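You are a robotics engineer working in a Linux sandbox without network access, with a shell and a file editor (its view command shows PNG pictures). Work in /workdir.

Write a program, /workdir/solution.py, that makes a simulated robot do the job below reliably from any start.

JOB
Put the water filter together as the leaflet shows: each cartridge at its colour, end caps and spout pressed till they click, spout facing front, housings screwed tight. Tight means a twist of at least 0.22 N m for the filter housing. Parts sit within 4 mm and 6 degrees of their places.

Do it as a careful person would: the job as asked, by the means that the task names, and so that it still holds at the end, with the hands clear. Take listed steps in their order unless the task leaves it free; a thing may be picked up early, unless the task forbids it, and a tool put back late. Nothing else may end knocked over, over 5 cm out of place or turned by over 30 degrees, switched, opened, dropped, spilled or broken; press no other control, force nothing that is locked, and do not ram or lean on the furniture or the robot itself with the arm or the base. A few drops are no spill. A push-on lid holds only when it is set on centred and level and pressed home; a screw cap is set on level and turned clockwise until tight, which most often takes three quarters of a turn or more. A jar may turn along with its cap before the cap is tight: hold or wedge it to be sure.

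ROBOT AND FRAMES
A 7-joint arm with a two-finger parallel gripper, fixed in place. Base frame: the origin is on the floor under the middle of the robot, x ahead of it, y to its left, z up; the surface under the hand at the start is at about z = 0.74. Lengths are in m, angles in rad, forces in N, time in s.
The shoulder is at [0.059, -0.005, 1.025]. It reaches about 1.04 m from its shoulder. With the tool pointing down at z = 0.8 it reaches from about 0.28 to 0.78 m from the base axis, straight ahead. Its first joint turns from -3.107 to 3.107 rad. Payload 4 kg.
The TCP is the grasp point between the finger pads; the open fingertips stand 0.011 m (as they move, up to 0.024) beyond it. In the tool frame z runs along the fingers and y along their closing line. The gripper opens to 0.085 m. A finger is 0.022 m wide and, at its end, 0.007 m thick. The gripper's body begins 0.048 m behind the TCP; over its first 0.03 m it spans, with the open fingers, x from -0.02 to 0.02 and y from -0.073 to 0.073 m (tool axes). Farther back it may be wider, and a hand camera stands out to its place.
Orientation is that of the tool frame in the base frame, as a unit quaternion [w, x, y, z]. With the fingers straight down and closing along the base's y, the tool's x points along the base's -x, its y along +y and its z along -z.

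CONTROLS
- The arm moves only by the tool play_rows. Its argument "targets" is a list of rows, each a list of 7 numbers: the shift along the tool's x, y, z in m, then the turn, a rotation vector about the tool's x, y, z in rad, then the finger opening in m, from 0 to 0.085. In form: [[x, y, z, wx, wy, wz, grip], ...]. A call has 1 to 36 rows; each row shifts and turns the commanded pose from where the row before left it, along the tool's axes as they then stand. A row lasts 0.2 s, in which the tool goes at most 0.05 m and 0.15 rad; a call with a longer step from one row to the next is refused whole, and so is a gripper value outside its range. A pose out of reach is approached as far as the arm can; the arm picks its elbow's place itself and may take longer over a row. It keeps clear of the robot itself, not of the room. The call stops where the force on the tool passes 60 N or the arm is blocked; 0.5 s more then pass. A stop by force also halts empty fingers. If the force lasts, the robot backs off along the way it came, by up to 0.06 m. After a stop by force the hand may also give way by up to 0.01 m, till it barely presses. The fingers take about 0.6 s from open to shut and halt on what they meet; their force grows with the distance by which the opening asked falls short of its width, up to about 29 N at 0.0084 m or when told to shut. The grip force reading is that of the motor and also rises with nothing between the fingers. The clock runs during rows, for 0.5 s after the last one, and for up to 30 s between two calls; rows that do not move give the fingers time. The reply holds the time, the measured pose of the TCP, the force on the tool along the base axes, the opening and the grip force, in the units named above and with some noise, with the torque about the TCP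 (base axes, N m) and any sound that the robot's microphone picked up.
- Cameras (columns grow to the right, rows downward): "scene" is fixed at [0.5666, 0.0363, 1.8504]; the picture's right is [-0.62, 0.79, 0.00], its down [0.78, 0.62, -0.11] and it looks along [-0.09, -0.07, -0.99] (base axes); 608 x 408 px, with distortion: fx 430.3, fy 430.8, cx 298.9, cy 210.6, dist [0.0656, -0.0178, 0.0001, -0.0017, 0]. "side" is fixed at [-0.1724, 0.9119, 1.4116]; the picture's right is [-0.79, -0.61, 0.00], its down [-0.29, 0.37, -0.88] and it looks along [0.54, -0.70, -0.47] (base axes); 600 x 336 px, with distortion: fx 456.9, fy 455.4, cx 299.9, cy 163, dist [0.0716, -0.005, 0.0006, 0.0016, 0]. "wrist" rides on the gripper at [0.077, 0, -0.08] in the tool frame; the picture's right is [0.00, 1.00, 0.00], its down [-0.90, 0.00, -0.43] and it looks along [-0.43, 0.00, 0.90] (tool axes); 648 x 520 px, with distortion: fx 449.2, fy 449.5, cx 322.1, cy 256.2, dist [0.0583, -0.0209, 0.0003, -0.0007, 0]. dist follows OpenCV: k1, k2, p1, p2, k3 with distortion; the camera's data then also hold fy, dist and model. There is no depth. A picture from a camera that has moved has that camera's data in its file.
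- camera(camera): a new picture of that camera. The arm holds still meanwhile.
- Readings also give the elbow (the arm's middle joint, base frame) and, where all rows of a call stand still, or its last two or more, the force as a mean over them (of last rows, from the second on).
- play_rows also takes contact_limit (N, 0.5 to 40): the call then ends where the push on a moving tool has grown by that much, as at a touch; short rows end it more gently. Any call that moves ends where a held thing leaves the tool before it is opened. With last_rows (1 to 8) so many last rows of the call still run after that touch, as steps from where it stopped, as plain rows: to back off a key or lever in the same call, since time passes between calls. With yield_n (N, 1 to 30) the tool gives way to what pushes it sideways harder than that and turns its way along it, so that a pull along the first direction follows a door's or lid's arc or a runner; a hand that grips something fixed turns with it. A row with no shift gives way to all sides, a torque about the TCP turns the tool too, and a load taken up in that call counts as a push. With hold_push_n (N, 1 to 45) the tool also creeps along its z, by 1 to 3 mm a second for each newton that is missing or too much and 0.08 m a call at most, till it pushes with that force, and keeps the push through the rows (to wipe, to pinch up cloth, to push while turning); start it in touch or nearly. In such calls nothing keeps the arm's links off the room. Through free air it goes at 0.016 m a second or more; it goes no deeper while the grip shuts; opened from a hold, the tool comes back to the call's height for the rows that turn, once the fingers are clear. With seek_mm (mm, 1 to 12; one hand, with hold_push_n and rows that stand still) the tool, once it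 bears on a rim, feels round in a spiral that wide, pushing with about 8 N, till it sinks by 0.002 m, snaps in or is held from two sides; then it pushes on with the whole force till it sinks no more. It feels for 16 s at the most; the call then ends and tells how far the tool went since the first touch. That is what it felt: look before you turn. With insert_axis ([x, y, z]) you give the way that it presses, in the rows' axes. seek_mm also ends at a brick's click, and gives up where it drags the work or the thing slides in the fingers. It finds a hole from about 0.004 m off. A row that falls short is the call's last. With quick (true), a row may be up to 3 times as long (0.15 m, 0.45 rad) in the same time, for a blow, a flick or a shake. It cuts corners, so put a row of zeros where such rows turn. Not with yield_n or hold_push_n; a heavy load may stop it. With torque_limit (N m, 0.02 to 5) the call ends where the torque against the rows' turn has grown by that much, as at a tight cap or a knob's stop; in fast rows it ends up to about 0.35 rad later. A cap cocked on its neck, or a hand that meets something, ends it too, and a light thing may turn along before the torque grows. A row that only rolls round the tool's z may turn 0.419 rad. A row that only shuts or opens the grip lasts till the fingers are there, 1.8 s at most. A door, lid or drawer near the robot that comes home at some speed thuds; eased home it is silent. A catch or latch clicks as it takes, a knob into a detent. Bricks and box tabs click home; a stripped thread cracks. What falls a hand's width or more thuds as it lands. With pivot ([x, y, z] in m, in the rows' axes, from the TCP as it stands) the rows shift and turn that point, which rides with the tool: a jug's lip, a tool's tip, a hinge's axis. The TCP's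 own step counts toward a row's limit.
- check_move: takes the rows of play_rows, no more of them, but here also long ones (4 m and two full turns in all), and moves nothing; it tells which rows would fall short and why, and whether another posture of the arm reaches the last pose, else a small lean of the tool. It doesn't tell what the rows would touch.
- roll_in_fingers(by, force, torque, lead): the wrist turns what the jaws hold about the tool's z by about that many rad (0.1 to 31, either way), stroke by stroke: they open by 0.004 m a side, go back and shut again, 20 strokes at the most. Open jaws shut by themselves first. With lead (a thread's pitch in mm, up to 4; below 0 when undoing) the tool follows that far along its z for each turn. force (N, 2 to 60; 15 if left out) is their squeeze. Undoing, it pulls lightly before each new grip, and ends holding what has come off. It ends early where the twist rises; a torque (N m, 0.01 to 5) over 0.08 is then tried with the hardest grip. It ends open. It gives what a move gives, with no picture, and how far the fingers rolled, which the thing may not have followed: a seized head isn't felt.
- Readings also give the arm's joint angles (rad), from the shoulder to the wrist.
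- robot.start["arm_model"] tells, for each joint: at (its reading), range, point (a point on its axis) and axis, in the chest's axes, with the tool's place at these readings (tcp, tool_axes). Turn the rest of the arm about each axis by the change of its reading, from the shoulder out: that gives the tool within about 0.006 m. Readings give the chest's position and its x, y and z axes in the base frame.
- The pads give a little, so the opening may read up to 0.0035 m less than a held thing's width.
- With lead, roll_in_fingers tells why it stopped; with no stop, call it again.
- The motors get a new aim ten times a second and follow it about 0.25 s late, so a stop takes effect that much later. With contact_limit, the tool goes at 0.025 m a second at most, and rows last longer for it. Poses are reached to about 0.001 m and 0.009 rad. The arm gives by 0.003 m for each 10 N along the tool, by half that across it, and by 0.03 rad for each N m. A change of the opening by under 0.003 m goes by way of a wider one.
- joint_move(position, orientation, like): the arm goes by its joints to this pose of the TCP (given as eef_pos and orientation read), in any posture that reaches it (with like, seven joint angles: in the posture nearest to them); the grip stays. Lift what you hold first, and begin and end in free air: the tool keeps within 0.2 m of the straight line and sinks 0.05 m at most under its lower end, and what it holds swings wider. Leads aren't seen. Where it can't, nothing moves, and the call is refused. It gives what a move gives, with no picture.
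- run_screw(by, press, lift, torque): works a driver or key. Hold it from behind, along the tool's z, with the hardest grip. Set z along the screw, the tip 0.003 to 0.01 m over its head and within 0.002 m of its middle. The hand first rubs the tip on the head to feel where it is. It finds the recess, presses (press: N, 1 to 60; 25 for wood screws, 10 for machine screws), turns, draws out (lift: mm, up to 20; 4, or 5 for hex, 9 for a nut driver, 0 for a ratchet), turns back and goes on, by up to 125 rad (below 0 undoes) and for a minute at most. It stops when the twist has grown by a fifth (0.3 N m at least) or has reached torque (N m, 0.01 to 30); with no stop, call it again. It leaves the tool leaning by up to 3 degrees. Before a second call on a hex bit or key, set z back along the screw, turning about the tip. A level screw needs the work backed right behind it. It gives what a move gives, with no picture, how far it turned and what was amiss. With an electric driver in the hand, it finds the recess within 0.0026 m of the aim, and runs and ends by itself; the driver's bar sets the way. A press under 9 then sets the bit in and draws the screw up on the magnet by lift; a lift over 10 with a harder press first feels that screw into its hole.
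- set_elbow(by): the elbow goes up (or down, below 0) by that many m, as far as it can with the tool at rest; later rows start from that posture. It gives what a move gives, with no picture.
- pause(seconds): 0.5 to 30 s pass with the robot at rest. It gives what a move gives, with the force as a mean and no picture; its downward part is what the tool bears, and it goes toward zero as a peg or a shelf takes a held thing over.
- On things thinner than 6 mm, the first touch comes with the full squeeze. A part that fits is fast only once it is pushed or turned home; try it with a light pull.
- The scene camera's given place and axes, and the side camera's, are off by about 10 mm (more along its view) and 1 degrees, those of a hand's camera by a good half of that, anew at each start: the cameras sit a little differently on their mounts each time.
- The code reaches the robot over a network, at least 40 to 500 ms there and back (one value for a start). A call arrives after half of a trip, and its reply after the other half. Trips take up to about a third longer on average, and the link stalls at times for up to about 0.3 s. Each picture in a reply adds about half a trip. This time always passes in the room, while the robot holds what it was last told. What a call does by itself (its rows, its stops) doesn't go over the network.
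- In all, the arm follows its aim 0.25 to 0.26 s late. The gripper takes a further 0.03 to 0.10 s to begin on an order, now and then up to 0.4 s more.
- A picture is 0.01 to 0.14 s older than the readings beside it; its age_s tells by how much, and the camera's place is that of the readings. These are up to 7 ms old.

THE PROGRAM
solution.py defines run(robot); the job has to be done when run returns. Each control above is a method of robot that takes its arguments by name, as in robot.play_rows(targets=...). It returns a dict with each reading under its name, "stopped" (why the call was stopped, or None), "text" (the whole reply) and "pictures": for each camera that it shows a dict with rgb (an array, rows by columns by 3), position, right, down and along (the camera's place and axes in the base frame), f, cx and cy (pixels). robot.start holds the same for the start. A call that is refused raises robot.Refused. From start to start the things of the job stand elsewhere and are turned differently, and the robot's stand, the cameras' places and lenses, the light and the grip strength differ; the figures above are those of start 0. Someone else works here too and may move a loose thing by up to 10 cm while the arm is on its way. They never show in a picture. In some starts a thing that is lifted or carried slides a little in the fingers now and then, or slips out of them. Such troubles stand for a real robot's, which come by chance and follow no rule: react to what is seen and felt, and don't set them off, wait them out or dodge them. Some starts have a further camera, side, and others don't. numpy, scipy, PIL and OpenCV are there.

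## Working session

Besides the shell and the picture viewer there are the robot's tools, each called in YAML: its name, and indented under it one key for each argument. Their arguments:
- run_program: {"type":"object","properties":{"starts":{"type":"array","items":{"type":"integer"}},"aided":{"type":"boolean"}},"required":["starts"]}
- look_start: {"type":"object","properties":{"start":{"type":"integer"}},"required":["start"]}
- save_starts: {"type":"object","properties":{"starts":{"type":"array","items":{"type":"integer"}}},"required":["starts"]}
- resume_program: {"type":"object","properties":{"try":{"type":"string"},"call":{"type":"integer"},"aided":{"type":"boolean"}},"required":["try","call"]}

Start 0 reads:
time_s: 0.0
eef_pos: [0.4585, -0.2639, 1.0374]
orientation: [0.0, 0.0, 1.0, 0.0]
force: [0.1, -0.4, 0.8]
moment: [-0.01, -0.01, -0.01]
width: 0.0854
gripper_force: 0.0
joint angles: [-0.248, 0.438, 0.534, 1.372, -0.222, 1.391, -2.361]
elbow: [0.2327, -0.0508, 1.4066]
chest position: [0.0, -0.0002, 1.0248]
chest axes: [[1.0, -0.0002, 0.0], [0.0002, 1.0, 0.0], [0.0, 0.0, 1.0]]
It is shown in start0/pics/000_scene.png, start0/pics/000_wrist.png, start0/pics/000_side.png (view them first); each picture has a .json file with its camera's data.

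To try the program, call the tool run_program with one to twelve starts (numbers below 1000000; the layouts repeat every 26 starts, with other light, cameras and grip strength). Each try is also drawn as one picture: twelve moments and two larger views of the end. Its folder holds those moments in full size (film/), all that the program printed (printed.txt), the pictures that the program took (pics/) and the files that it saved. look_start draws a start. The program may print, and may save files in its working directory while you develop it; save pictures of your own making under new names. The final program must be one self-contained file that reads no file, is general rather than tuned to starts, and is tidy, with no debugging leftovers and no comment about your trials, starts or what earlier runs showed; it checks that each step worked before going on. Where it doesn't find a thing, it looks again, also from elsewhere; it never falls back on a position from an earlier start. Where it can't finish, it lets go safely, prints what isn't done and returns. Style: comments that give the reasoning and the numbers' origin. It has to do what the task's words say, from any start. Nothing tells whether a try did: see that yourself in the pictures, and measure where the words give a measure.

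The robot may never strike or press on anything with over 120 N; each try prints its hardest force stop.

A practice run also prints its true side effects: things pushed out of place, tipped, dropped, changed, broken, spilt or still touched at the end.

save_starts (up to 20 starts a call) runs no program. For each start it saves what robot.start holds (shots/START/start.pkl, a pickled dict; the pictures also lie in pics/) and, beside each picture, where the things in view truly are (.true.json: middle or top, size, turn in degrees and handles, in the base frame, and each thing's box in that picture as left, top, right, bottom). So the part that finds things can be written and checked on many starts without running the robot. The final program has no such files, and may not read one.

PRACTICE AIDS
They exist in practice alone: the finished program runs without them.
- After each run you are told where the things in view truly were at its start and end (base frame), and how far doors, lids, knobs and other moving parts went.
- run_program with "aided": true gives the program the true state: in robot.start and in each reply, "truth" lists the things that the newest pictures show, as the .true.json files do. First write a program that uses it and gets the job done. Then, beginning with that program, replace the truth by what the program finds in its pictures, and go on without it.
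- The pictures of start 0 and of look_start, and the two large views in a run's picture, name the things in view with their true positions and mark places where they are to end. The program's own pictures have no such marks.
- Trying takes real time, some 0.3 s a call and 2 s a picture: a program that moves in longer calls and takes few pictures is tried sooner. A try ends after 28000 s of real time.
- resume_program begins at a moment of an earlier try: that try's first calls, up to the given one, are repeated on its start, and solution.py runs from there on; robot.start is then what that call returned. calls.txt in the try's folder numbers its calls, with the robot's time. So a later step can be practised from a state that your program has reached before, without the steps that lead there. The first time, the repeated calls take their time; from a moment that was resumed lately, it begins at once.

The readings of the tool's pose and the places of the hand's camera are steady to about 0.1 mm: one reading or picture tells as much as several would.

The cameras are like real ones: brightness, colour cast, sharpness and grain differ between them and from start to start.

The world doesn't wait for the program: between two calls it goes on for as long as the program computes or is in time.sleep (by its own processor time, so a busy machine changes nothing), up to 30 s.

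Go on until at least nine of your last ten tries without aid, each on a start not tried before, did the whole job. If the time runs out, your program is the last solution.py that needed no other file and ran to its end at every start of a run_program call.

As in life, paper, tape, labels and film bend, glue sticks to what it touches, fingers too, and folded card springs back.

```bash
cd /workdir; ls -laR . | head -50; cat start0/pics/*.json; nproc; free -g; python3 -c "import cv2, scipy, numpy; print(cv2.__version__, scipy.__version__, numpy.__version__)"; pip list 2>/dev/null | head -50
```

```text
.:
total 16
drwxr-xr-x  4 agent agent 4096 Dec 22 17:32 .
drwxr-xr-x 22 root  root  4096 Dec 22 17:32 ..
drwxr-xr-x  2 agent agent 4096 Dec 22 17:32 pics
drwxr-xr-x  3 agent agent 4096 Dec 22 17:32 start0

./pics:
total 8
drwxr-xr-x 2 agent agent 4096 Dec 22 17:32 .
drwxr-xr-x 4 agent agent 4096 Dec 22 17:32 ..

./start0:
total 12
drwxr-xr-x 3 agent agent 4096 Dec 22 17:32 .
drwxr-xr-x 4 agent agent 4096 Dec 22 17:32 ..
drwxr-xr-x 2 agent agent 4096 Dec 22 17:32 pics

./start0/pics:
total 1100
drwxr-xr-x 2 agent agent   4096 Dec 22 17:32 .
drwxr-xr-x 3 agent agent   4096 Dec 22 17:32 ..
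-rw-r--r-- 1 agent agent    276 Jan  1  1970 000_scene.json
-rw-r--r-- 1 agent agent 392711 Jan  1  1970 000_scene.png
-rw-r--r-- 1 agent agent    277 Jan  1  1970 000_side.json
-rw-r--r-- 1 agent agent 315369 Jan  1  1970 000_side.png
-rw-r--r-- 1 agent agent    273 Jan  1  1970 000_wrist.json
-rw-r--r-- 1 agent agent 397099 Jan  1  1970 000_wrist.png
{"position": [0.5666, 0.0363, 1.8504], "right": [-0.6192, 0.7853, 0.0], "down": [0.7804, 0.6154, -0.1108], "along": [-0.087, -0.0686, -0.9938], "f": 430.3, "cx": 298.9, "cy": 210.6, "fy": 430.8, "dist": [0.0656, -0.0178, 0.0001, -0.0017, 0], "model": "radial", "age_s": 0.046}{"position": [-0.1724, 0.9119, 1.4116], "right": [-0.7922, -0.6102, 0.0], "down": [-0.2867, 0.3722, -0.8827], "along": [0.5387, -0.6993, -0.4699], "f": 456.9, "cx": 299.9, "cy": 163.0, "fy": 455.4, "dist": [0.0716, -0.005, 0.0006, 0.0016, 0], "model": "radial", "age_s": 0.038}{"position": [0.3811, -0.2644, 1.117], "right": [0.001, 1.0, -0.0001], "down": [0.903, -0.0008, 0.4296], "along": [0.4296, -0.0005, -0.903], "f": 449.2, "cx": 322.1, "cy": 256.2, "fy": 449.5, "dist": [0.0583, -0.0209, 0.0003, -0.0007, 0], "model": "radial", "age_s": 0.024}2
               total        used        free      shared  buff/cache   available
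Mem:               3           0           3           0           0           3
Swap:              0           0           0
4.12.0 1.16.1 2.3.5
```

View /workdir/start0/pics/000_scene.png

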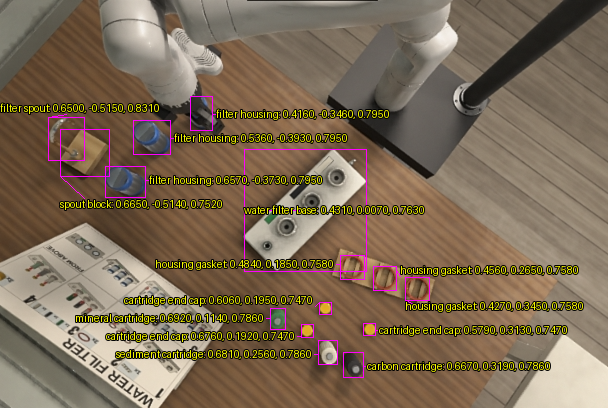

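View /workdir/start0/pics/000_wrist.png

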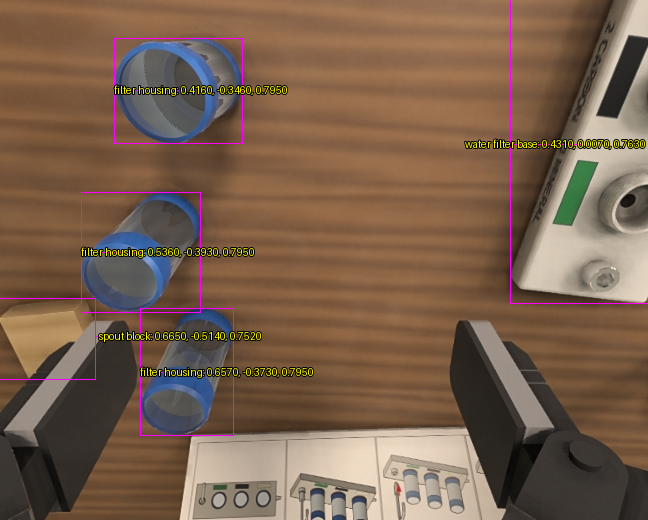

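View /workdir/start0/pics/000_side.png

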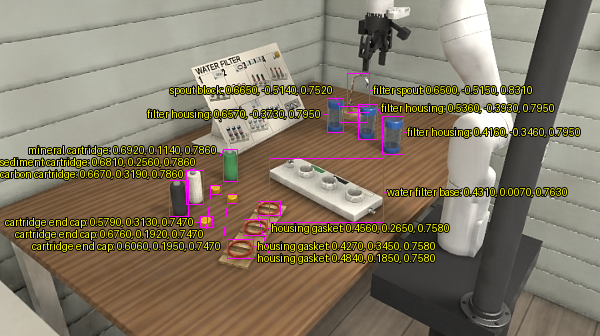

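save_starts:
  starts: [0,1,2,3,4,5,6,7,8,9,10,11,12]

```text
shots/0: start.pkl, pics/000_scene.true.json, pics/000_wrist.true.json, pics/000_side.true.json
shots/1: start.pkl, pics/000_scene.true.json, pics/000_wrist.true.json, pics/000_side.true.json
shots/2: start.pkl, pics/000_scene.true.json, pics/000_wrist.true.json, pics/000_side.true.json
shots/3: start.pkl, pics/000_scene.true.json, pics/000_wrist.true.json, pics/000_side.true.json
shots/4: start.pkl, pics/000_scene.true.json, pics/000_wrist.true.json, pics/000_side.true.json
shots/5: start.pkl, pics/000_scene.true.json, pics/000_wrist.true.json, pics/000_side.true.json
shots/6: start.pkl, pics/000_scene.true.json, pics/000_wrist.true.json, pics/000_side.true.json
shots/7: start.pkl, pics/000_scene.true.json, pics/000_wrist.true.json, pics/000_side.true.json
shots/8: start.pkl, pics/000_scene.true.json, pics/000_wrist.true.json, pics/000_side.true.json
shots/9: start.pkl, pics/000_scene.true.json, pics/000_wrist.true.json, pics/000_side.true.json
shots/10: start.pkl, pics/000_scene.true.json, pics/000_wrist.true.json, pics/000_side.true.json
shots/11: start.pkl, pics/000_scene.true.json, pics/000_wrist.true.json, pics/000_side.true.json
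shots/12: start.pkl, pics/000_scene.true.json, pics/000_wrist.true.json, pics/000_side.true.json
```

```bash
cd /workdir; ls -R shots/0; cat shots/0/pics/000_scene.true.json; echo; python3 -c "
import pickle
d=pickle.load(open('shots/0/start.pkl','rb'))
for k,v in d.items():
    if k=='pictures':
        for c,p in v.items(): print(c,{a:(b if a!='rgb' else b.shape) for a,b in p.items()})
    else: print(k,v)
"
```

```text
shots/0:
pics
start.pkl

shots/0/pics:
000_scene.json
000_scene.png
000_scene.true.json
000_side.json
000_side.png
000_side.true.json
000_wrist.json
000_wrist.png
000_wrist.true.json
{"time_s": 0.0, "things": [{"name": "water filter base", "centre": [0.431, 0.007, 0.763], "size": [0.34, 0.12, 0.046], "yaw": -8.0, "tilt": 0, "foot_top_z": [0.74, 0.786], "box": [244, 149, 366, 271]}, {"name": "housing gasket", "centre": [0.427, 0.345, 0.758], "size": [0.058, 0.058, 0.005], "yaw": -70.0, "tilt": 0, "foot_top_z": [0.756, 0.761], "box": [405, 277, 429, 300]}, {"name": "sediment cartridge", "centre": [0.681, 0.256, 0.786], "size": [0.036, 0.036, 0.093], "yaw": -94.0, "tilt": 0, "foot_top_z": [0.74, 0.833], "box": [318, 340, 337, 364]}, {"name": "housing gasket", "centre": [0.456, 0.265, 0.758], "size": [0.058, 0.058, 0.005], "yaw": -70.0, "tilt": 0, "foot_top_z": [0.756, 0.761], "box": [373, 266, 396, 290]}, {"name": "carbon cartridge", "centre": [0.667, 0.319, 0.786], "size": [0.036, 0.036, 0.093], "yaw": -47.0, "tilt": 0, "foot_top_z": [0.74, 0.833], "box": [343, 352, 363, 377]}, {"name": "housing gasket", "centre": [0.484, 0.185, 0.758], "size": [0.058, 0.058, 0.005], "yaw": -70.0, "tilt": 0, "foot_top_z": [0.756, 0.761], "box": [340, 255, 364, 279]}, {"name": "mineral cartridge", "centre": [0.692, 0.114, 0.786], "size": [0.036, 0.036, 0.093], "yaw": -93.0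, "tilt": 0, "foot_top_z": [0.74, 0.833], "box": [270, 308, 285, 329]}, {"name": "cartridge end cap", "centre": [0.579, 0.313, 0.747], "size": [0.028, 0.028, 0.014], "yaw": -100.0, "tilt": 0, "foot_top_z": [0.74, 0.754], "box": [363, 323, 375, 335]}, {"name": "filter housing", "centre": [0.416, -0.346, 0.795], "size": [0.056, 0.056, 0.11], "yaw": 97.0, "tilt": 0, "foot_top_z": [0.74, 0.85], "box": [190, 96, 212, 130]}, {"name": "cartridge end cap", "centre": [0.676, 0.192, 0.747], "size": [0.028, 0.028, 0.014], "yaw": -75.0, "tilt": 0, "foot_top_z": [0.74, 0.754], "box": [301, 324, 313, 337]}, {"name": "filter housing", "centre": [0.536, -0.393, 0.795], "size": [0.056, 0.056, 0.11], "yaw": -69.0, "tilt": 0, "foot_top_z": [0.74, 0.85], "box": [133, 120, 170, 154]}, {"name": "cartridge end cap", "centre": [0.606, 0.195, 0.747], "size": [0.028, 0.028, 0.014], "yaw": -101.0, "tilt": 0, "foot_top_z": [0.74, 0.754], "box": [319, 302, 331, 314]}, {"name": "filter housing", "centre": [0.657, -0.373, 0.795], "size": [0.056, 0.056, 0.11], "yaw": -99.0, "tilt": 0, "foot_top_z": [0.74, 0.85], "box": [105, 166, 145, 197]}, {"name": "filter spout", "centre": [0.65, -0.515, 0.831], "size": [0.02, 0.076, 0.171], "yaw": -83.0, "tilt": 2, "foot_top_z": [0.745, 0.917], "box": [48, 117, 84, 160]}, {"name": "spout block", "centre": [0.665, -0.514, 0.752], "size": [0.07, 0.09, 0.024], "yaw": -83.0, "tilt": 0, "foot_top_z": [0.74, 0.763], "box": [60, 129, 109, 176]}]}
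stopped None
text time_s: 0.0
eef_pos: [0.4585, -0.2639, 1.0374]
orientation: [0.0, 0.0, 1.0, 0.0]
force: [0.1, -0.4, 0.8]
moment: [-0.01, -0.01, -0.01]
width: 0.0854
gripper_force: 0.0
joint angles: [-0.248, 0.438, 0.534, 1.372, -0.222, 1.391, -2.361]
elbow: [0.2327, -0.0508, 1.4066]
chest position: [0.0, -0.0002, 1.0248]
chest axes: [[1.0, -0.0002, 0.0], [0.0002, 1.0, 0.0], [0.0, 0.0, 1.0]]
time_s 0.0
eef_pos [0.4585, -0.2639, 1.0374]
orientation [0.0, 0.0, 1.0, 0.0]
force [0.1, -0.4, 0.8]
moment [-0.01, -0.01, -0.01]
width 0.0854
gripper_force 0.0
joint angles [-0.248, 0.438, 0.534, 1.372, -0.222, 1.391, -2.361]
elbow [0.2327, -0.0508, 1.4066]
chest position [0.0, -0.0002, 1.0248]
chest axes [[1.0, -0.0002, 0.0], [0.0002, 1.0, 0.0], [0.0, 0.0, 1.0]]
scene {'position': array([0.5666, 0.0363, 1.8504]), 'right': array([-0.6192,  0.7853,  0.    ]), 'down': array([ 0.7804,  0.6154, -0.1108]), 'along': array([-0.087 , -0.0686, -0.9938]), 'f': 430.3, 'cx': 298.9, 'cy': 210.6, 'fy': 430.8, 'dist': array([ 0.0656, -0.0178,  0.0001, -0.0017,  0.    ]), 'model': 'radial', 'age_s': 0.046, 'rgb': (408, 608, 3)}
wrist {'position': array([ 0.3811, -0.2644,  1.117 ]), 'right': array([ 1.e-03,  1.e+00, -1.e-04]), 'down': array([ 9.030e-01, -8.000e-04,  4.296e-01]), 'along': array([ 4.296e-01, -5.000e-04, -9.030e-01]), 'f': 449.2, 'cx': 322.1, 'cy': 256.2, 'fy': 449.5, 'dist': array([ 0.0583, -0.0209,  0.0003, -0.0007,  0.    ]), 'model': 'radial', 'age_s': 0.024, 'rgb': (520, 648, 3)}
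side {'position': array([-0.1724,  0.9119,  1.4116]), 'right': array([-0.7922, -0.6102,  0.    ]), 'down': array([-0.2867,  0.3722, -0.8827]), 'along': array([ 0.5387, -0.6993, -0.4699]), 'f': 456.9, 'cx': 299.9, 'cy': 163.0, 'fy': 455.4, 'dist': array([ 0.0716, -0.005 ,  0.0006,  0.0016,  0.    ]), 'model': 'radial', 'age_s': 0.038, 'rgb': (336, 600, 3)}
arm_model {'at': [-0.24836, 0.43843, 0.53477, 1.37148, -0.22148, 1.39085, -2.36108], 'range': [[-3.05433, 3.05433], [-2.19911, 2.19911], [-3.05433, 3.05433], [0.03491, 2.53073], [-3.05433, 3.05433], [-2.04204, 2.04204], [-3.05433, 3.05433]], 'point': [[0.06, 0.0, -0.1284], [0.0587, -0.0052, 0.0], [0.1437, -0.0333, 0.1905], [0.2345, -0.0507, 0.3796], [0.3843, -0.1905, 0.3409], [0.4585, -0.2637, 0.322], [0.4586, -0.2637, 0.1546]], 'axis': [[0.0, 0.0, 1.0], [0.2458, 0.9693, 0.0], [-0.4116, 0.1044, -0.9054], [0.6588, 0.7205, -0.2164], [-0.6988, 0.6926, 0.1787], [0.7039, 0.7103, -0.0004], [0.0, 0.0005, 1.0]], 'slides': [False, False, False, False, False, False, False], 'tcp': [0.4586, -0.2637, 0.0125], 'tool_axes': [[-1.0, 0.0003, 0.0], [0.0003, 1.0, -0.0005], [0.0, -0.0005, -1.0]]}
```

save_starts:
  starts: [13,14,15,16,17,18,19,20,21,22,23,24,25]

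```text
shots/13: start.pkl, pics/000_scene.true.json, pics/000_wrist.true.json, pics/000_side.true.json
shots/14: start.pkl, pics/000_scene.true.json, pics/000_wrist.true.json, pics/000_side.true.json
shots/15: start.pkl, pics/000_scene.true.json, pics/000_wrist.true.json, pics/000_side.true.json
shots/16: start.pkl, pics/000_scene.true.json, pics/000_wrist.true.json, pics/000_side.true.json
shots/17: start.pkl, pics/000_scene.true.json, pics/000_wrist.true.json, pics/000_side.true.json
shots/18: start.pkl, pics/000_scene.true.json, pics/000_wrist.true.json, pics/000_side.true.json
shots/19: start.pkl, pics/000_scene.true.json, pics/000_wrist.true.json, pics/000_side.true.json
shots/20: start.pkl, pics/000_scene.true.json, pics/000_wrist.true.json, pics/000_side.true.json
shots/21: start.pkl, pics/000_scene.true.json, pics/000_wrist.true.json, pics/000_side.true.json
shots/22: start.pkl, pics/000_scene.true.json, pics/000_wrist.true.json, pics/000_side.true.json
shots/23: start.pkl, pics/000_scene.true.json, pics/000_wrist.true.json, pics/000_side.true.json
shots/24: start.pkl, pics/000_scene.true.json, pics/000_wrist.true.json, pics/000_side.true.json
shots/25: start.pkl, pics/000_scene.true.json, pics/000_wrist.true.json, pics/000_side.true.json
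```

```bash
cd /workdir; mkdir -p v; cat > mont.py <<'E'
import sys, cv2, numpy as np
def mont(files,cols,scale=1.0,labels=None):
    ims=[cv2.imread(f) if isinstance(f,str) else f for f in files]
    ims=[cv2.resize(i,None,fx=scale,fy=scale,interpolation=cv2.INTER_AREA if scale<1 else cv2.INTER_CUBIC) for i in ims]
    h=max(i.shape[0] for i in ims); w=max(i.shape[1] for i in ims)
    rows=(len(ims)+cols-1)//cols
    out=np.zeros((rows*h,cols*w,3),np.uint8)
    for k,i in enumerate(ims):
        i=i.copy()
        lab=labels[k] if labels else (files[k][-34:] if isinstance(files[k],str) else str(k))
        cv2.putText(i,lab,(3,12),cv2.FONT_HERSHEY_SIMPLEX,0.4,(0,255,255),1)
        out[(k//cols)*h:(k//cols)*h+i.shape[0],(k%cols)*w:(k%cols)*w+i.shape[1]]=i
    return out
if __name__=='__main__':
    cv2.imwrite(sys.argv[1],mont(sys.argv[4:],int(sys.argv[2]),float(sys.argv[3])))
E
python3 mont.py v/a.png 3 1 $(for i in 0 1 2 3 4 5 6 7 8; do echo shots/$i/pics/000_scene.png; done)
python3 mont.py v/b.png 3 1 $(for i in 0 1 2 3 4 5 6 7 8; do echo shots/$i/pics/000_side.png; done)

```

```text
(no output)
```

View /workdir/v/a.png

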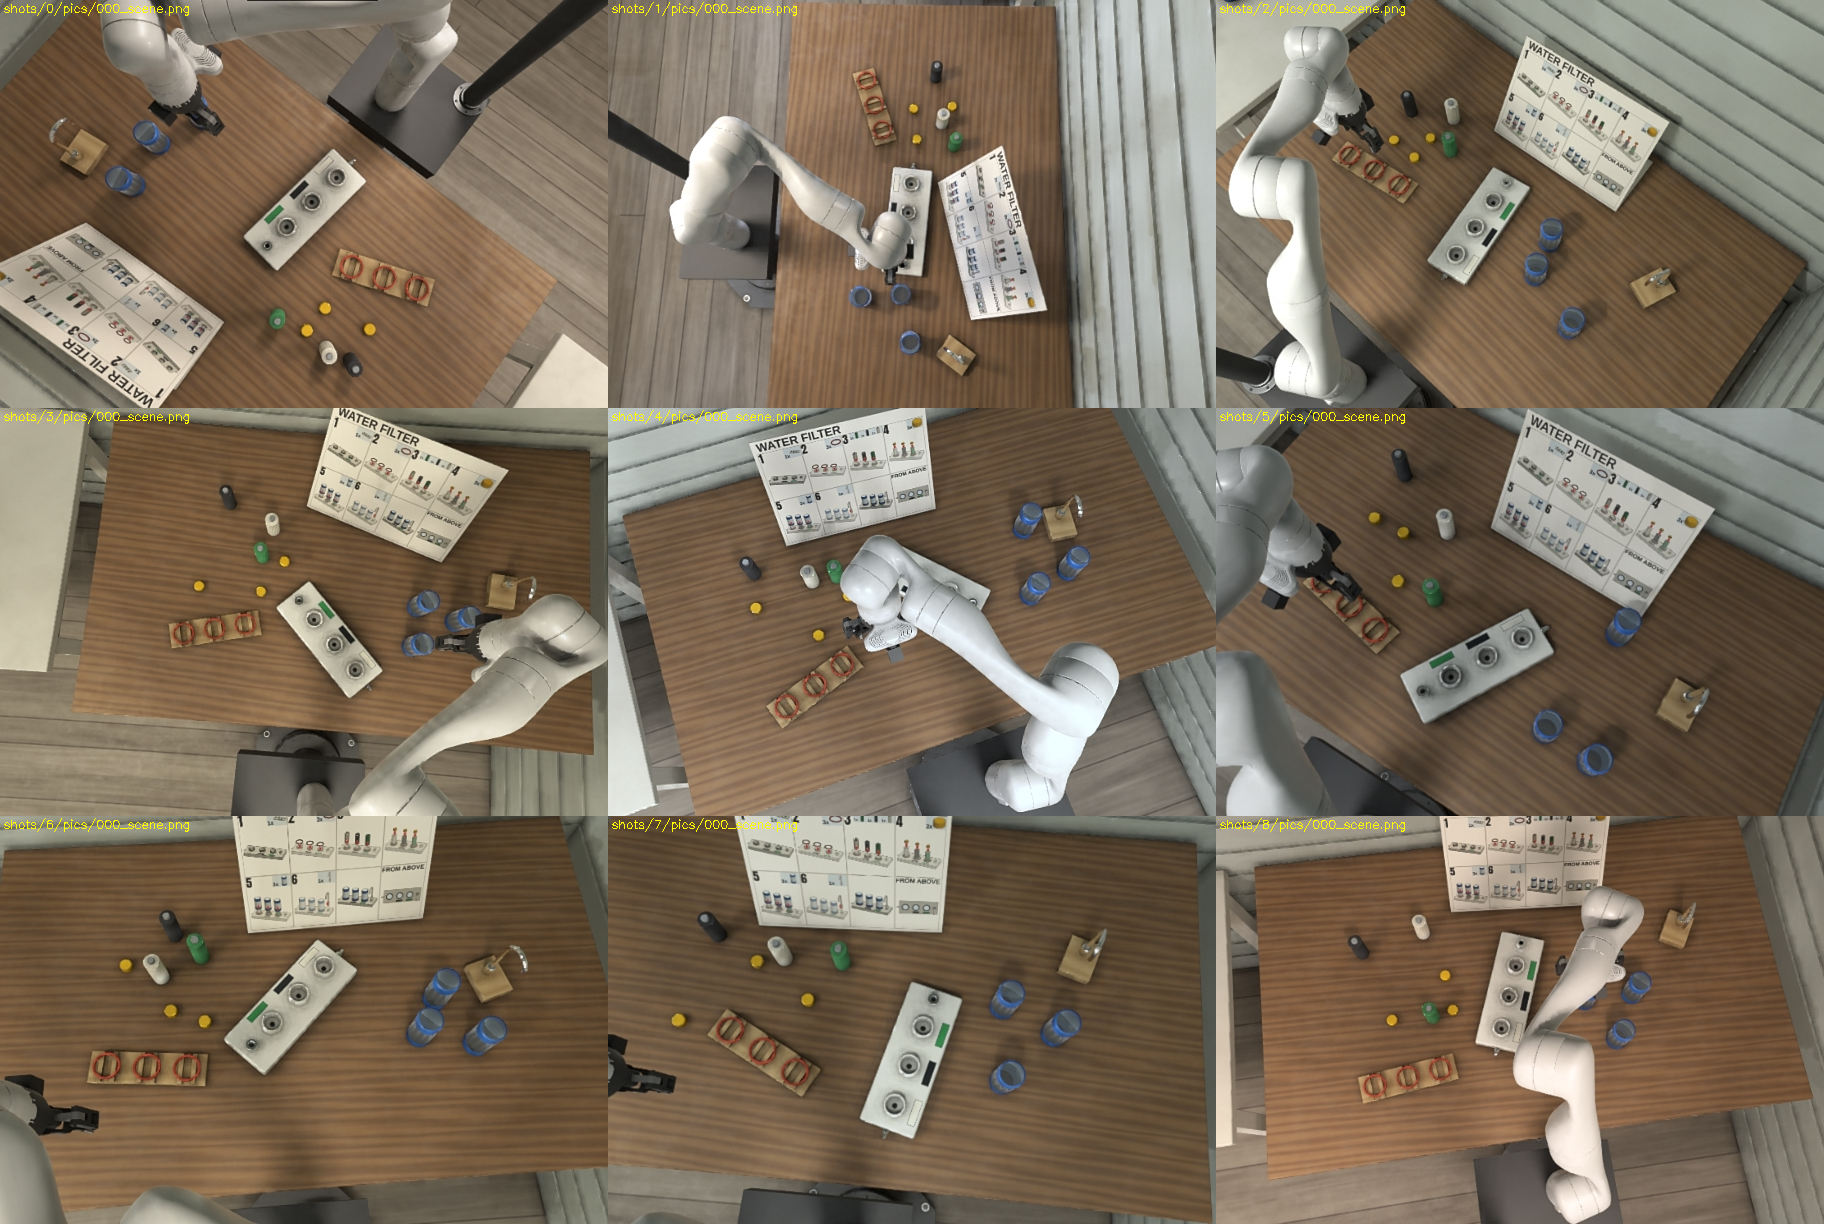

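View /workdir/v/b.png

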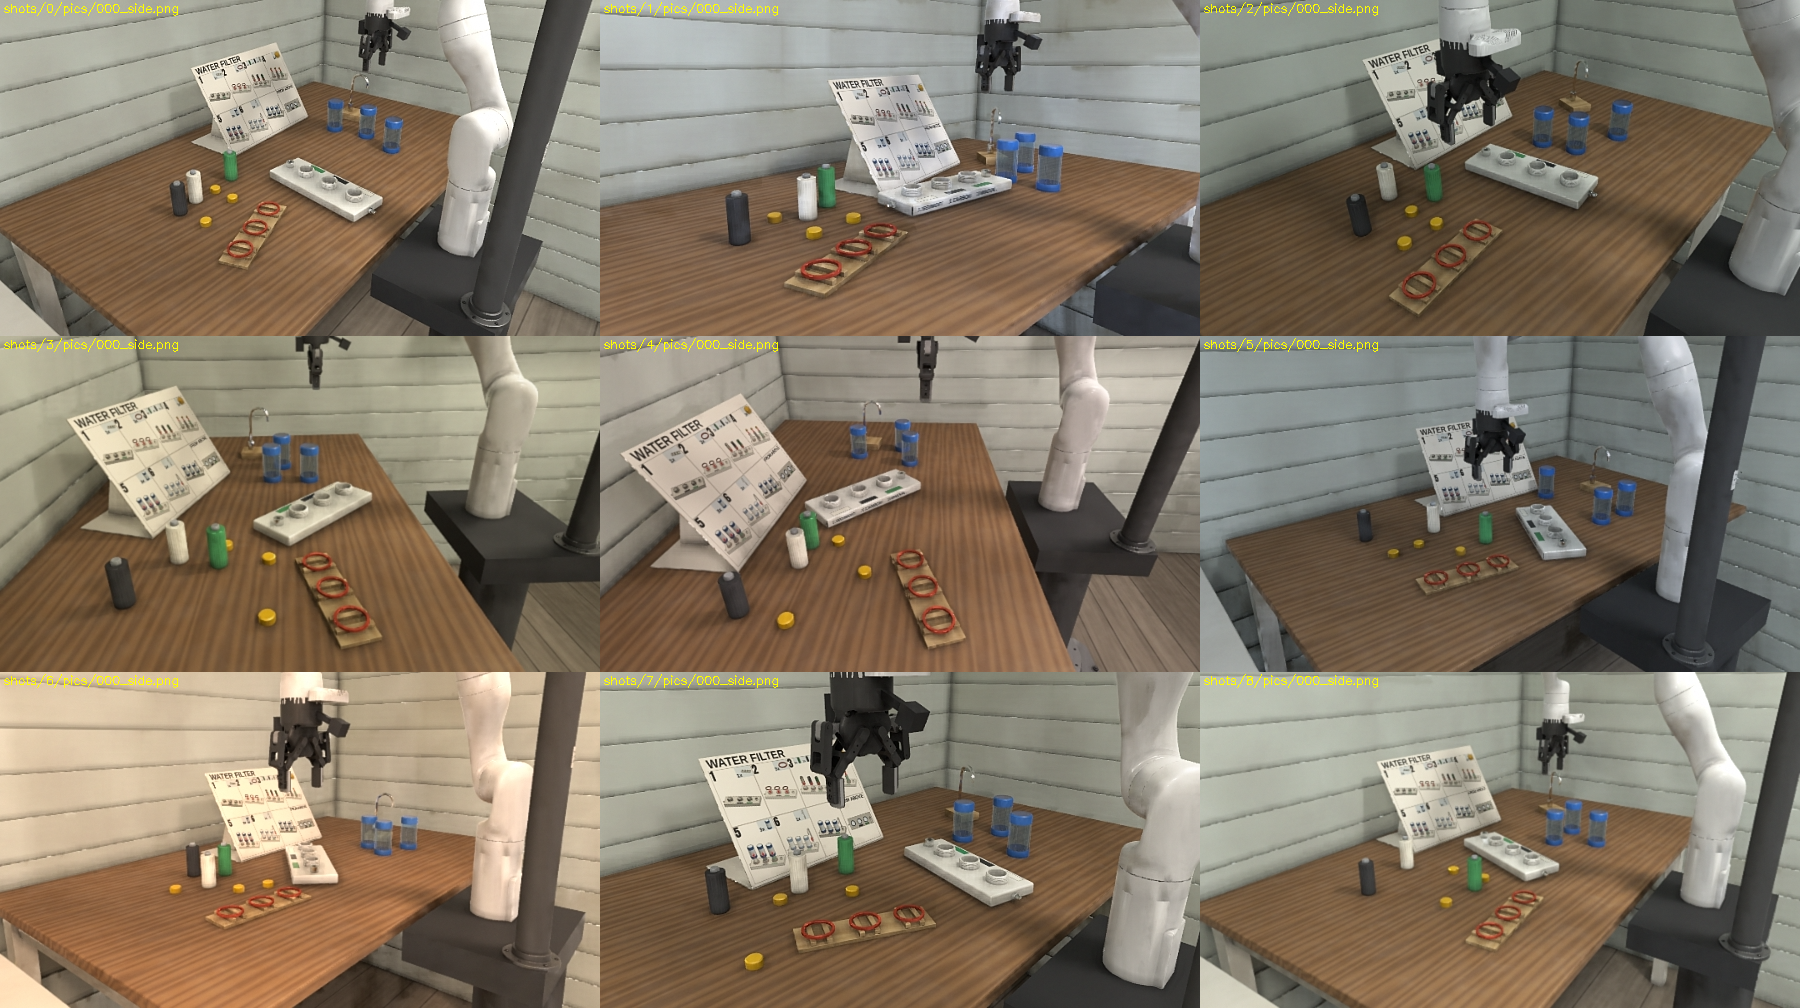

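```bash
cd /workdir; cat > tr.py <<'E'
import json,glob,pickle,numpy as np
def truth(s):
    out=[]
    for f in sorted(glob.glob(f'shots/{s}/pics/*.true.json')):
        for t in json.load(open(f))['things']:
            if not any(o['name']==t['name'] and o['centre']==t['centre'] for o in out): out.append(t)
    return out
if __name__=='__main__':
  for s in range(26):
    T=truth(s); d=pickle.load(open(f'shots/{s}/start.pkl','rb'))
    print('==',s,d['eef_pos'],d['orientation'],'chest',d['chest position'],list(d['pictures']),len(T))
    for n in sorted(set(t['name'] for t in T)):
        ts=[t for t in T if t['name']==n]
        print('   ',n,ts[0]['size'],ts[0]['foot_top_z'],[(t['centre'][0],t['centre'][1],t['yaw']) for t in ts], [k for k in ts[0] if k not in('name','centre','size','yaw','tilt','foot_top_z','box')])
E
python3 tr.py | head -150
```

```text
== 0 [0.4585, -0.2639, 1.0374] [0.0, 0.0, 1.0, 0.0] chest [0.0, -0.0002, 1.0248] ['scene', 'wrist', 'side'] 15
    carbon cartridge [0.036, 0.036, 0.093] [0.74, 0.833] [(0.667, 0.319, -47.0)] []
    cartridge end cap [0.028, 0.028, 0.014] [0.74, 0.754] [(0.579, 0.313, -100.0), (0.676, 0.192, -75.0), (0.606, 0.195, -101.0)] []
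    filter housing [0.056, 0.056, 0.11] [0.74, 0.85] [(0.416, -0.346, 97.0), (0.536, -0.393, -69.0), (0.657, -0.373, -99.0)] []
    filter spout [0.02, 0.076, 0.171] [0.745, 0.917] [(0.65, -0.515, -83.0)] []
    housing gasket [0.058, 0.058, 0.005] [0.756, 0.761] [(0.427, 0.345, -70.0), (0.456, 0.265, -70.0), (0.484, 0.185, -70.0)] []
    mineral cartridge [0.036, 0.036, 0.093] [0.74, 0.833] [(0.692, 0.114, -93.0)] []
    sediment cartridge [0.036, 0.036, 0.093] [0.74, 0.833] [(0.681, 0.256, -94.0)] []
    spout block [0.07, 0.09, 0.024] [0.74, 0.763] [(0.665, -0.514, -83.0)] []
    water filter base [0.34, 0.12, 0.046] [0.74, 0.786] [(0.431, 0.007, -8.0)] []
== 1 [0.5378, -0.0786, 0.988] [0.001, -0.001, 1.0, 0.0] chest [-0.0002, 0.0, 1.0247] ['scene', 'wrist', 'side'] 16
    carbon cartridge [0.036, 0.036, 0.093] [0.74, 0.833] [(0.658, 0.513, -98.0)] []
    cartridge end cap [0.028, 0.028, 0.014] [0.74, 0.754] [(0.712, 0.416, -95.0), (0.589, 0.406, -104.0), (0.601, 0.307, -99.0)] []
    filter housing [0.056, 0.056, 0.11] [0.74, 0.85] [(0.447, -0.178, -80.0), (0.589, -0.3, -71.0), (0.561, -0.17, -120.0)] []
    filter spout [0.02, 0.076, 0.171] [0.745, 0.917] [(0.707, -0.327, -126.0)] []
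    housing gasket [0.058, 0.058, 0.005] [0.756, 0.761] [(0.44, 0.494, -72.0), (0.466, 0.413, -72.0), (0.493, 0.332, -72.0)] []
    mineral cartridge [0.036, 0.036, 0.093] [0.74, 0.833] [(0.717, 0.287, -117.0)] []
    sediment cartridge [0.036, 0.036, 0.093] [0.74, 0.833] [(0.678, 0.361, -88.0)] []
    spout block [0.07, 0.09, 0.024] [0.74, 0.763] [(0.719, -0.336, -126.0)] []
    water filter base [0.34, 0.12, 0.046] [0.74, 0.786] [(0.576, 0.058, -95.0)] []
    water filter leaflet [0.42, 0.193, 0.265] [0.74, 1.005] [(0.81, -0.012, -77.0)] []
== 2 [0.4807, 0.3055, 1.0123] [0.0, 0.0, 1.0, 0.001] chest [0.0001, -0.0001, 1.0248] ['scene', 'wrist', 'side'] 15
    carbon cartridge [0.036, 0.036, 0.093] [0.74, 0.833] [(0.698, 0.424, -104.0)] []
    cartridge end cap [0.028, 0.028, 0.014] [0.74, 0.754] [(0.597, 0.392, -169.0), (0.67, 0.319, -99.0), (0.595, 0.31, -112.0)] []
    filter housing [0.056, 0.056, 0.11] [0.74, 0.85] [(0.556, -0.169, -24.0), (0.508, -0.319, -140.0), (0.651, -0.138, -71.0)] []
    filter spout [0.02, 0.076, 0.171] [0.745, 0.917] [(0.71, -0.412, -112.0)] []
    gasket rest [0.25, 0.07, 0.016] [0.74, 0.756] [(0.491, 0.361, -82.0)] []
    housing gasket [0.058, 0.058, 0.005] [0.756, 0.761] [(0.479, 0.445, -82.0), (0.491, 0.361, -82.0), (0.504, 0.277, -82.0)] []
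    mineral cartridge [0.036, 0.036, 0.093] [0.74, 0.833] [(0.677, 0.246, -127.0)] []
    sediment cartridge [0.036, 0.036, 0.093] [0.74, 0.833] [(0.761, 0.315, -108.0)] []
    water filter base [0.34, 0.12, 0.046] [0.74, 0.786] [(0.555, 0.03, 9.0)] []
== 3 [0.4714, -0.2706, 1.0244] [0.0, 0.0, 1.0, 0.0] chest [0.0002, -0.0, 1.0249] ['scene', 'wrist', 'side'] 15
    carbon cartridge [0.036, 0.036, 0.093] [0.74, 0.833] [(0.86, 0.304, -127.0)] []
    cartridge end cap [0.028, 0.028, 0.014] [0.74, 0.754] [(0.609, 0.368, -79.0), (0.608, 0.192, -85.0), (0.701, 0.134, -78.0)] []
    filter housing [0.056, 0.056, 0.11] [0.74, 0.85] [(0.488, -0.242, -54.0), (0.567, -0.359, -106.0), (0.6, -0.252, -103.0)] []
    filter spout [0.02, 0.076, 0.171] [0.745, 0.917] [(0.645, -0.478, -96.0)] []
    housing gasket [0.058, 0.058, 0.005] [0.756, 0.761] [(0.472, 0.393, -77.0), (0.491, 0.31, -77.0), (0.511, 0.227, -77.0)] []
    mineral cartridge [0.036, 0.036, 0.093] [0.74, 0.833] [(0.709, 0.197, -23.0)] []
    sediment cartridge [0.036, 0.036, 0.093] [0.74, 0.833] [(0.793, 0.174, -58.0)] []
    spout block [0.07, 0.09, 0.024] [0.74, 0.763] [(0.659, -0.479, -96.0)] []
    water filter base [0.34, 0.12, 0.046] [0.74, 0.786] [(0.482, -0.014, 43.0)] []
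== 4 [0.436, 0.1715, 1.095] [0.0, 0.0, 1.0, 0.0] chest [0.0001, -0.0001, 1.0248] ['scene', 'wrist', 'side'] 15
    carbon cartridge [0.036, 0.036, 0.093] [0.74, 0.833] [(0.771, 0.43, -122.0)] []
    cartridge end cap [0.028, 0.028, 0.014] [0.74, 0.754] [(0.677, 0.451, -128.0), (0.552, 0.318, -93.0), (0.63, 0.214, -106.0)] []
    filter housing [0.056, 0.056, 0.11] [0.74, 0.85] [(0.474, -0.244, -93.0), (0.504, -0.364, -73.0), (0.655, -0.298, -66.0)] []
    filter spout [0.02, 0.076, 0.171] [0.745, 0.917] [(0.62, -0.391, -97.0)] []
    gasket rest [0.25, 0.07, 0.016] [0.74, 0.756] [(0.43, 0.365, -71.0)] []
    housing gasket [0.058, 0.058, 0.005] [0.756, 0.761] [(0.403, 0.445, -71.0), (0.43, 0.365, -71.0), (0.457, 0.284, -71.0)] []
    mineral cartridge [0.036, 0.036, 0.093] [0.74, 0.833] [(0.691, 0.225, -81.0)] []
    sediment cartridge [0.036, 0.036, 0.093] [0.74, 0.833] [(0.699, 0.292, -109.0)] []
    water filter base [0.34, 0.12, 0.046] [0.74, 0.786] [(0.599, 0.015, -137.0)] []
== 5 [0.4141, 0.2579, 1.003] [0.0, 0.0, 1.0, 0.0] chest [-0.0001, -0.0001, 1.0246] ['scene', 'wrist', 'side'] 15
    carbon cartridge [0.036, 0.036, 0.093] [0.74, 0.833] [(0.789, 0.421, -91.0)] []
    cartridge end cap [0.028, 0.028, 0.014] [0.74, 0.754] [(0.649, 0.411, -53.0), (0.653, 0.329, -29.0), (0.542, 0.266, -66.0)] []
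    filter housing [0.056, 0.056, 0.11] [0.74, 0.85] [(0.426, -0.199, -60.0), (0.419, -0.312, 32.0), (0.698, -0.234, -83.0)] []
    filter spout [0.02, 0.076, 0.171] [0.745, 0.917] [(0.608, -0.42, -91.0)] []
    gasket rest [0.25, 0.07, 0.016] [0.74, 0.756] [(0.434, 0.321, -102.0)] []
    housing gasket [0.058, 0.058, 0.005] [0.756, 0.761] [(0.451, 0.404, -102.0), (0.434, 0.321, -102.0), (0.417, 0.238, -102.0)] []
    mineral cartridge [0.036, 0.036, 0.093] [0.74, 0.833] [(0.551, 0.169, -71.0)] []
    sediment cartridge [0.036, 0.036, 0.093] [0.74, 0.833] [(0.711, 0.24, -102.0)] []
    water filter base [0.34, 0.12, 0.046] [0.74, 0.786] [(0.479, -0.006, 150.0)] []
== 6 [0.308, 0.3567, 1.0401] [0.0, 0.0, 1.0, 0.0] chest [-0.0001, -0.0, 1.0248] ['scene', 'wrist', 'side'] 15
    carbon cartridge [0.036, 0.036, 0.093] [0.74, 0.833] [(0.785, 0.253, -111.0)] []
    cartridge end cap [0.028, 0.028, 0.014] [0.74, 0.754] [(0.712, 0.364, -107.0), (0.592, 0.262, -75.0), (0.561, 0.187, 173.0)] []
    filter housing [0.056, 0.056, 0.11] [0.74, 0.85] [(0.495, -0.287, -88.0), (0.467, -0.408, -88.0), (0.579, -0.336, -152.0)] []
    filter spout [0.02, 0.076, 0.171] [0.745, 0.917] [(0.598, -0.464, -73.0)] []
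    gasket rest [0.25, 0.07, 0.016] [0.74, 0.756] [(0.465, 0.31, -96.0)] []
    housing gasket [0.058, 0.058, 0.005] [0.756, 0.761] [(0.474, 0.395, -96.0), (0.465, 0.31, -96.0), (0.455, 0.226, -96.0)] []
    mineral cartridge [0.036, 0.036, 0.093] [0.74, 0.833] [(0.723, 0.192, -83.0)] []
    sediment cartridge [0.036, 0.036, 0.093] [0.74, 0.833] [(0.679, 0.285, -70.0)] []
    water filter base [0.34, 0.12, 0.046] [0.74, 0.786] [(0.59, -0.017, 135.0)] []
== 7 [0.3299, 0.3205, 1.0393] [0.0, 0.0, 1.0, 0.0] chest [-0.0001, 0.0001, 1.025] ['scene', 'wrist', 'side'] 15
    carbon cartridge [0.036, 0.036, 0.093] [0.74, 0.833] [(0.707, 0.365, -113.0)] []
    cartridge end cap [0.028, 0.028, 0.014] [0.74, 0.754] [(0.499, 0.412, -86.0), (0.65, 0.267, 32.0), (0.572, 0.142, -122.0)] []
    filter housing [0.056, 0.056, 0.11] [0.74, 0.85] [(0.433, -0.299, 145.0), (0.549, -0.406, -75.0), (0.6, -0.291, -8.0)] []
    filter spout [0.02, 0.076, 0.171] [0.745, 0.917] [(0.709, -0.451, -108.0)] []
    gasket rest [0.25, 0.07, 0.016] [0.74, 0.756] [(0.447, 0.22, -117.0)] []
    housing gasket [0.058, 0.058, 0.005] [0.756, 0.761] [(0.486, 0.296, -117.0), (0.447, 0.22, -117.0), (0.408, 0.145, -117.0)] []
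    mineral cartridge [0.036, 0.036, 0.093] [0.74, 0.833] [(0.668, 0.077, 58.0)] []
    sediment cartridge [0.036, 0.036, 0.093] [0.74, 0.833] [(0.666, 0.209, -94.0)] []
    water filter base [0.34, 0.12, 0.046] [0.74, 0.786] [(0.453, -0.099, -15.0)] []
== 8 [0.5333, -0.1042, 0.9908] [0.0, 0.0, 1.0, 0.0] chest [0.0, -0.0001, 1.0249] ['scene', 'wrist', 'side'] 16
    carbon cartridge [0.036, 0.036, 0.093] [0.74, 0.833] [(0.751, 0.444, -115.0)] []
    cartridge end cap [0.028, 0.028, 0.014] [0.74, 0.754] [(0.55, 0.382, -82.0), (0.655, 0.228, -83.0), (0.556, 0.22, -84.0)] []
    filter housing [0.056, 0.056, 0.11] [0.74, 0.85] [(0.417, -0.203, 81.0), (0.535, -0.268, -83.0), (0.535, -0.137, -73.0)] []
    filter spout [0.02, 0.076, 0.171] [0.745, 0.917] [(0.686, -0.415, -120.0)] []
    housing gasket [0.058, 0.058, 0.005] [0.756, 0.761] [(0.381, 0.439, -84.0), (0.39, 0.355, -84.0), (0.4, 0.27, -84.0)] []
    mineral cartridge [0.036, 0.036, 0.093] [0.74, 0.833] [(0.545, 0.275, 113.0)] []
    sediment cartridge [0.036, 0.036, 0.093] [0.74, 0.833] [(0.788, 0.275, -103.0)] []
    spout block [0.07, 0.09, 0.024] [0.74, 0.763] [(0.698, -0.423, -120.0)] []
    water filter base [0.34, 0.12, 0.046] [0.74, 0.786] [(0.575, 0.063, -21.0)] []
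    water filter leaflet [0.42, 0.193, 0.265] [0.74, 1.005] [(0.918, -0.026, -95.0)] []
== 9 [0.4413, -0.1296, 1.0914] [0.0, 0.0, 1.0, 0.0] chest [-0.0, -0.0001, 1.0249] ['scene', 'wrist', 'side'] 14
    carbon cartridge [0.036, 0.036, 0.093] [0.74, 0.833] [(0.765, 0.357, -93.0)] []
    cartridge end cap [0.028, 0.028, 0.014] [0.74, 0.754] [(0.709, 0.319, -99.0), (0.696, 0.264, -106.0), (0.6, 0.115, -112.0)] []
    filter housing [0.056, 0.056, 0.11] [0.74, 0.85] [(0.519, -0.332, -99.0), (0.64, -0.459, -102.0), (0.63, -0.336, -69.0)] []
    filter spout [0.02, 0.076, 0.171] [0.745, 0.917] [(0.744, -0.468, -128.0)] []
    housing gasket [0.058, 0.058, 0.005] [0.756, 0.761] [(0.486, 0.353, -57.0), (0.533, 0.282, -57.0), (0.579, 0.211, -57.0)] []
    mineral cartridge [0.036, 0.036, 0.093] [0.74, 0.833] [(0.763, 0.064, 155.0)] []
    sediment cartridge [0.036, 0.036, 0.093] [0.74, 0.833] [(0.781, 0.254, -95.0)] []
    water filter base [0.34, 0.12, 0.046] [0.74, 0.786] [(0.594, -0.052, -3.0)] []
== 10 [0.2708, 0.3262, 1.0697] [0.0, 0.0, 1.0, 0.0] chest [0.0002, -0.0001, 1.0248] ['scene', 'wrist', 'side'] 15
    carbon cartridge [0.036, 0.036, 0.093] [0.74, 0.833] [(0.722, 0.485, -78.0)] []
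    cartridge end cap [0.028, 0.028, 0.014] [0.74, 0.754] [(0.655, 0.459, -105.0), (0.583, 0.428, -119.0), (0.617, 0.374, -67.0)] []
    filter housing [0.056, 0.056, 0.11] [0.74, 0.85] [(0.403, -0.09, -86.0), (0.51, -0.115, -61.0), (0.666, -0.046, -106.0)] []
    filter spout [0.02, 0.076, 0.171] [0.745, 0.917] [(0.532, -0.319, -85.0)] []
    gasket rest [0.25, 0.07, 0.016] [0.74, 0.756] [(0.488, 0.472, -96.0)] []
    housing gasket [0.058, 0.058, 0.005] [0.756, 0.761] [(0.497, 0.556, -96.0), (0.488, 0.472, -96.0), (0.478, 0.387, -96.0)] []
    mineral cartridge [0.036, 0.036, 0.093] [0.74, 0.833] [(0.77, 0.315, -71.0)] []
    sediment cartridge [0.036, 0.036, 0.093] [0.74, 0.833] [(0.698, 0.315, -34.0)] []
    water filter base [0.34, 0.12, 0.046] [0.74, 0.786] [(0.448, 0.158, -143.0)] []
== 11 [0.4951, -0.2243, 1.0043] [0.0, 0.0, 1.0, 0.0] chest [-0.0001, -0.0, 1.0247] ['scene', 'wrist', 'side'] 15
    carbon cartridge [0.036, 0.036, 0.093] [0.74, 0.833] [(0.754, 0.455, -100.0)] []
    cartridge end cap [0.028, 0.028, 0.014] [0.74, 0.754] [(0.685, 0.383, 171.0), (0.59, 0.375, -85.0), (0.681, 0.26, -85.0)] []
    filter housing [0.056, 0.056, 0.11] [0.74, 0.85] [(0.641, -0.14, -68.0), (0.453, -0.236, -90.0), (0.623, -0.239, -102.0)] []
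    filter spout [0.02, 0.076, 0.171] [0.745, 0.917] [(0.658, -0.422, -128.0)] []
    housing gasket [0.058, 0.058, 0.005] [0.756, 0.761] [(0.417, 0.405, -74.0), (0.44, 0.323, -74.0), (0.463, 0.241, -74.0)] []
    mineral cartridge [0.036, 0.036, 0.093] [0.74, 0.833] [(0.619, 0.194, -100.0)] []
    sediment cartridge [0.036, 0.036, 0.093] [0.74, 0.833] [(0.716, 0.198, -82.0)] []
    spout block [0.07, 0.09, 0.024] [0.74, 0.763] [(0.67, -0.431, -128.0)] []
    water filter base [0.34, 0.12, 0.046] [0.74, 0.786] [(0.637, 0.029, -167.0)] []
== 12 [0.4534, 0.0748, 1.0758] [0.0, 0.0, 1.0, 0.0] chest [0.0, -0.0, 1.0248] ['scene', 'wrist', 'side'] 15
    carbon cartridge [0.036, 0.036, 0.093] [0.74, 0.833] [(0.757, 0.339, -102.0)] []
    cartridge end cap [0.028, 0.028, 0.014] [0.74, 0.754] [(0.561, 0.356, -99.0), (0.543, 0.27, 81.0), (0.591, 0.165, -66.0)] []
    filter housing [0.056, 0.056, 0.11] [0.74, 0.85] [(0.497, -0.199, -92.0), (0.42, -0.349, -93.0), (0.607, -0.233, -92.0)] []
    filter spout [0.02, 0.076, 0.171] [0.745, 0.917] [(0.553, -0.457, -90.0)] []
    gasket rest [0.25, 0.07, 0.016] [0.74, 0.756] [(0.411, 0.259, -112.0)] []
    housing gasket [0.058, 0.058, 0.005] [0.756, 0.761] [(0.443, 0.338, -112.0), (0.411, 0.259, -112.0), (0.379, 0.181, -112.0)] []
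    mineral cartridge [0.036, 0.036, 0.093] [0.74, 0.833] [(0.67, 0.211, 143.0)] []
    sediment cartridge [0.036, 0.036, 0.093] [0.74, 0.833] [(0.759, 0.269, -96.0)] []
    water filter base [0.34, 0.12, 0.046] [0.74, 0.786] [(0.45, -0.015, -179.0)] []
== 13 [0.4323, -0.157, 1.0659] [0.0, 0.0, 1.0, 0.0] chest [-0.0001, -0.0002, 1.0248] ['scene', 'wrist', 'side'] 15
    carbon cartridge [0.036, 0.036, 0.093] [0.74, 0.833] [(0.813, 0.317, -168.0)] []
    cartridge end cap [0.028, 0.028, 0.014] [0.74, 0.754] [(0.621, 0.451, -117.0), (0.622, 0.344, -101.0), (0.594, 0.236, -85.0)] []
    filter housing [0.056, 0.056, 0.11] [0.74, 0.85] [(0.478, -0.18, -96.0), (0.467, -0.321, -51.0), (0.599, -0.269, -92.0)] []
    filter spout [0.02, 0.076, 0.171] [0.745, 0.917] [(0.523, -0.428, -89.0)] []
    housing gasket [0.058, 0.058, 0.005] [0.756, 0.761] [(0.513, 0.457, -112.0), (0.481, 0.379, -112.0), (0.449, 0.3, -112.0)] []
    mineral cartridge [0.036, 0.036, 0.093] [0.74, 0.833] [(0.675, 0.264, -113.0)] []
    sediment cartridge [0.036, 0.036, 0.093] [0.74, 0.833] [(0.685, 0.381, -95.0)] []
    spout block [0.07, 0.09, 0.024] [0.74, 0.763] [(0.537, -0.427, -89.0)] []
    water filter base [0.34, 0.12, 0.046] [0.74, 0.786] [(0.561, 0.047, -139.0)] []
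== 14 [0.4526, 0.0805, 1.068] [0.0, 0.0, 1.0, 0.0] chest [-0.0001, -0.0001, 1.0247] ['scene', 'wrist', 'side'] 15
    carbon cartridge [0.036, 0.036, 0.093] [0.74, 0.833] [(0.757, 0.378, -71.0)] []
    cartridge end cap [0.028, 0.028, 0.014] [0.74, 0.754] [(0.668, 0.406, -108.0), (0.558, 0.38, 158.0), (0.652, 0.175, -48.0)] []
    filter housing [0.056, 0.056, 0.11] [0.74, 0.85] [(0.494, -0.242, -81.0), (0.446, -0.334, -57.0), (0.678, -0.284, -55.0)] []
    filter spout [0.02, 0.076, 0.171] [0.745, 0.917] [(0.613, -0.42, -80.0)] []
    gasket rest [0.25, 0.07, 0.016] [0.74, 0.756] [(0.474, 0.247, -90.0)] []
    housing gasket [0.058, 0.058, 0.005] [0.756, 0.761] [(0.474, 0.332, -90.0), (0.474, 0.247, -90.0), (0.475, 0.162, -90.0)] []
    mineral cartridge [0.036, 0.036, 0.093] [0.74, 0.833] [(0.734, 0.116, -62.0)] []
    sediment cartridge [0.036, 0.036, 0.093] [0.74, 0.833] [(0.659, 0.285, -59.0)] []Traceback (most recent call last):
  File "/workdir/tr.py", line 14, in <module>
    print('   ',n,ts[0]['size'],ts[0]['foot_top_z'],[(t['centre'][0],t['centre'][1],t['yaw']) for t in ts], [k for k in ts[0] if k not in('name','centre','size','yaw','tilt','foot_top_z','box')])
    ~~~~~^^^^^^^^^^^^^^^^^^^^^^^^^^^^^^^^^^^^^^^^^^^^^^^^^^^^^^^^^^^^^^^^^^^^^^^^^^^^^^^^^^^^^^^^^^^^^^^^^^^^^^^^^^^^^^^^^^^^^^^^^^^^^^^^^^^^^^^^^^^^^^^^^^^^^^^^^^^^^^^^^^^^^^^^^^^^^^^^^^^^^^^^^^
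BrokenPipeError: [Errno 32] Broken pipe
```

```bash
cd /workdir; python3 mont.py v/a.png 3 1 $(for i in 9 10 11 12 13 14 15 16 17; do echo shots/$i/pics/000_scene.png; done)
python3 mont.py v/b.png 3 1 $(for i in 18 19 20 21 22 23 24 25; do echo shots/$i/pics/000_scene.png; done)
python3 mont.py v/c.png 4 0.75 $(for i in 0 1 2 3 4 5 6 7 8 9 10 11; do echo shots/$i/pics/000_wrist.png; done)
```

```text
(no output)
```

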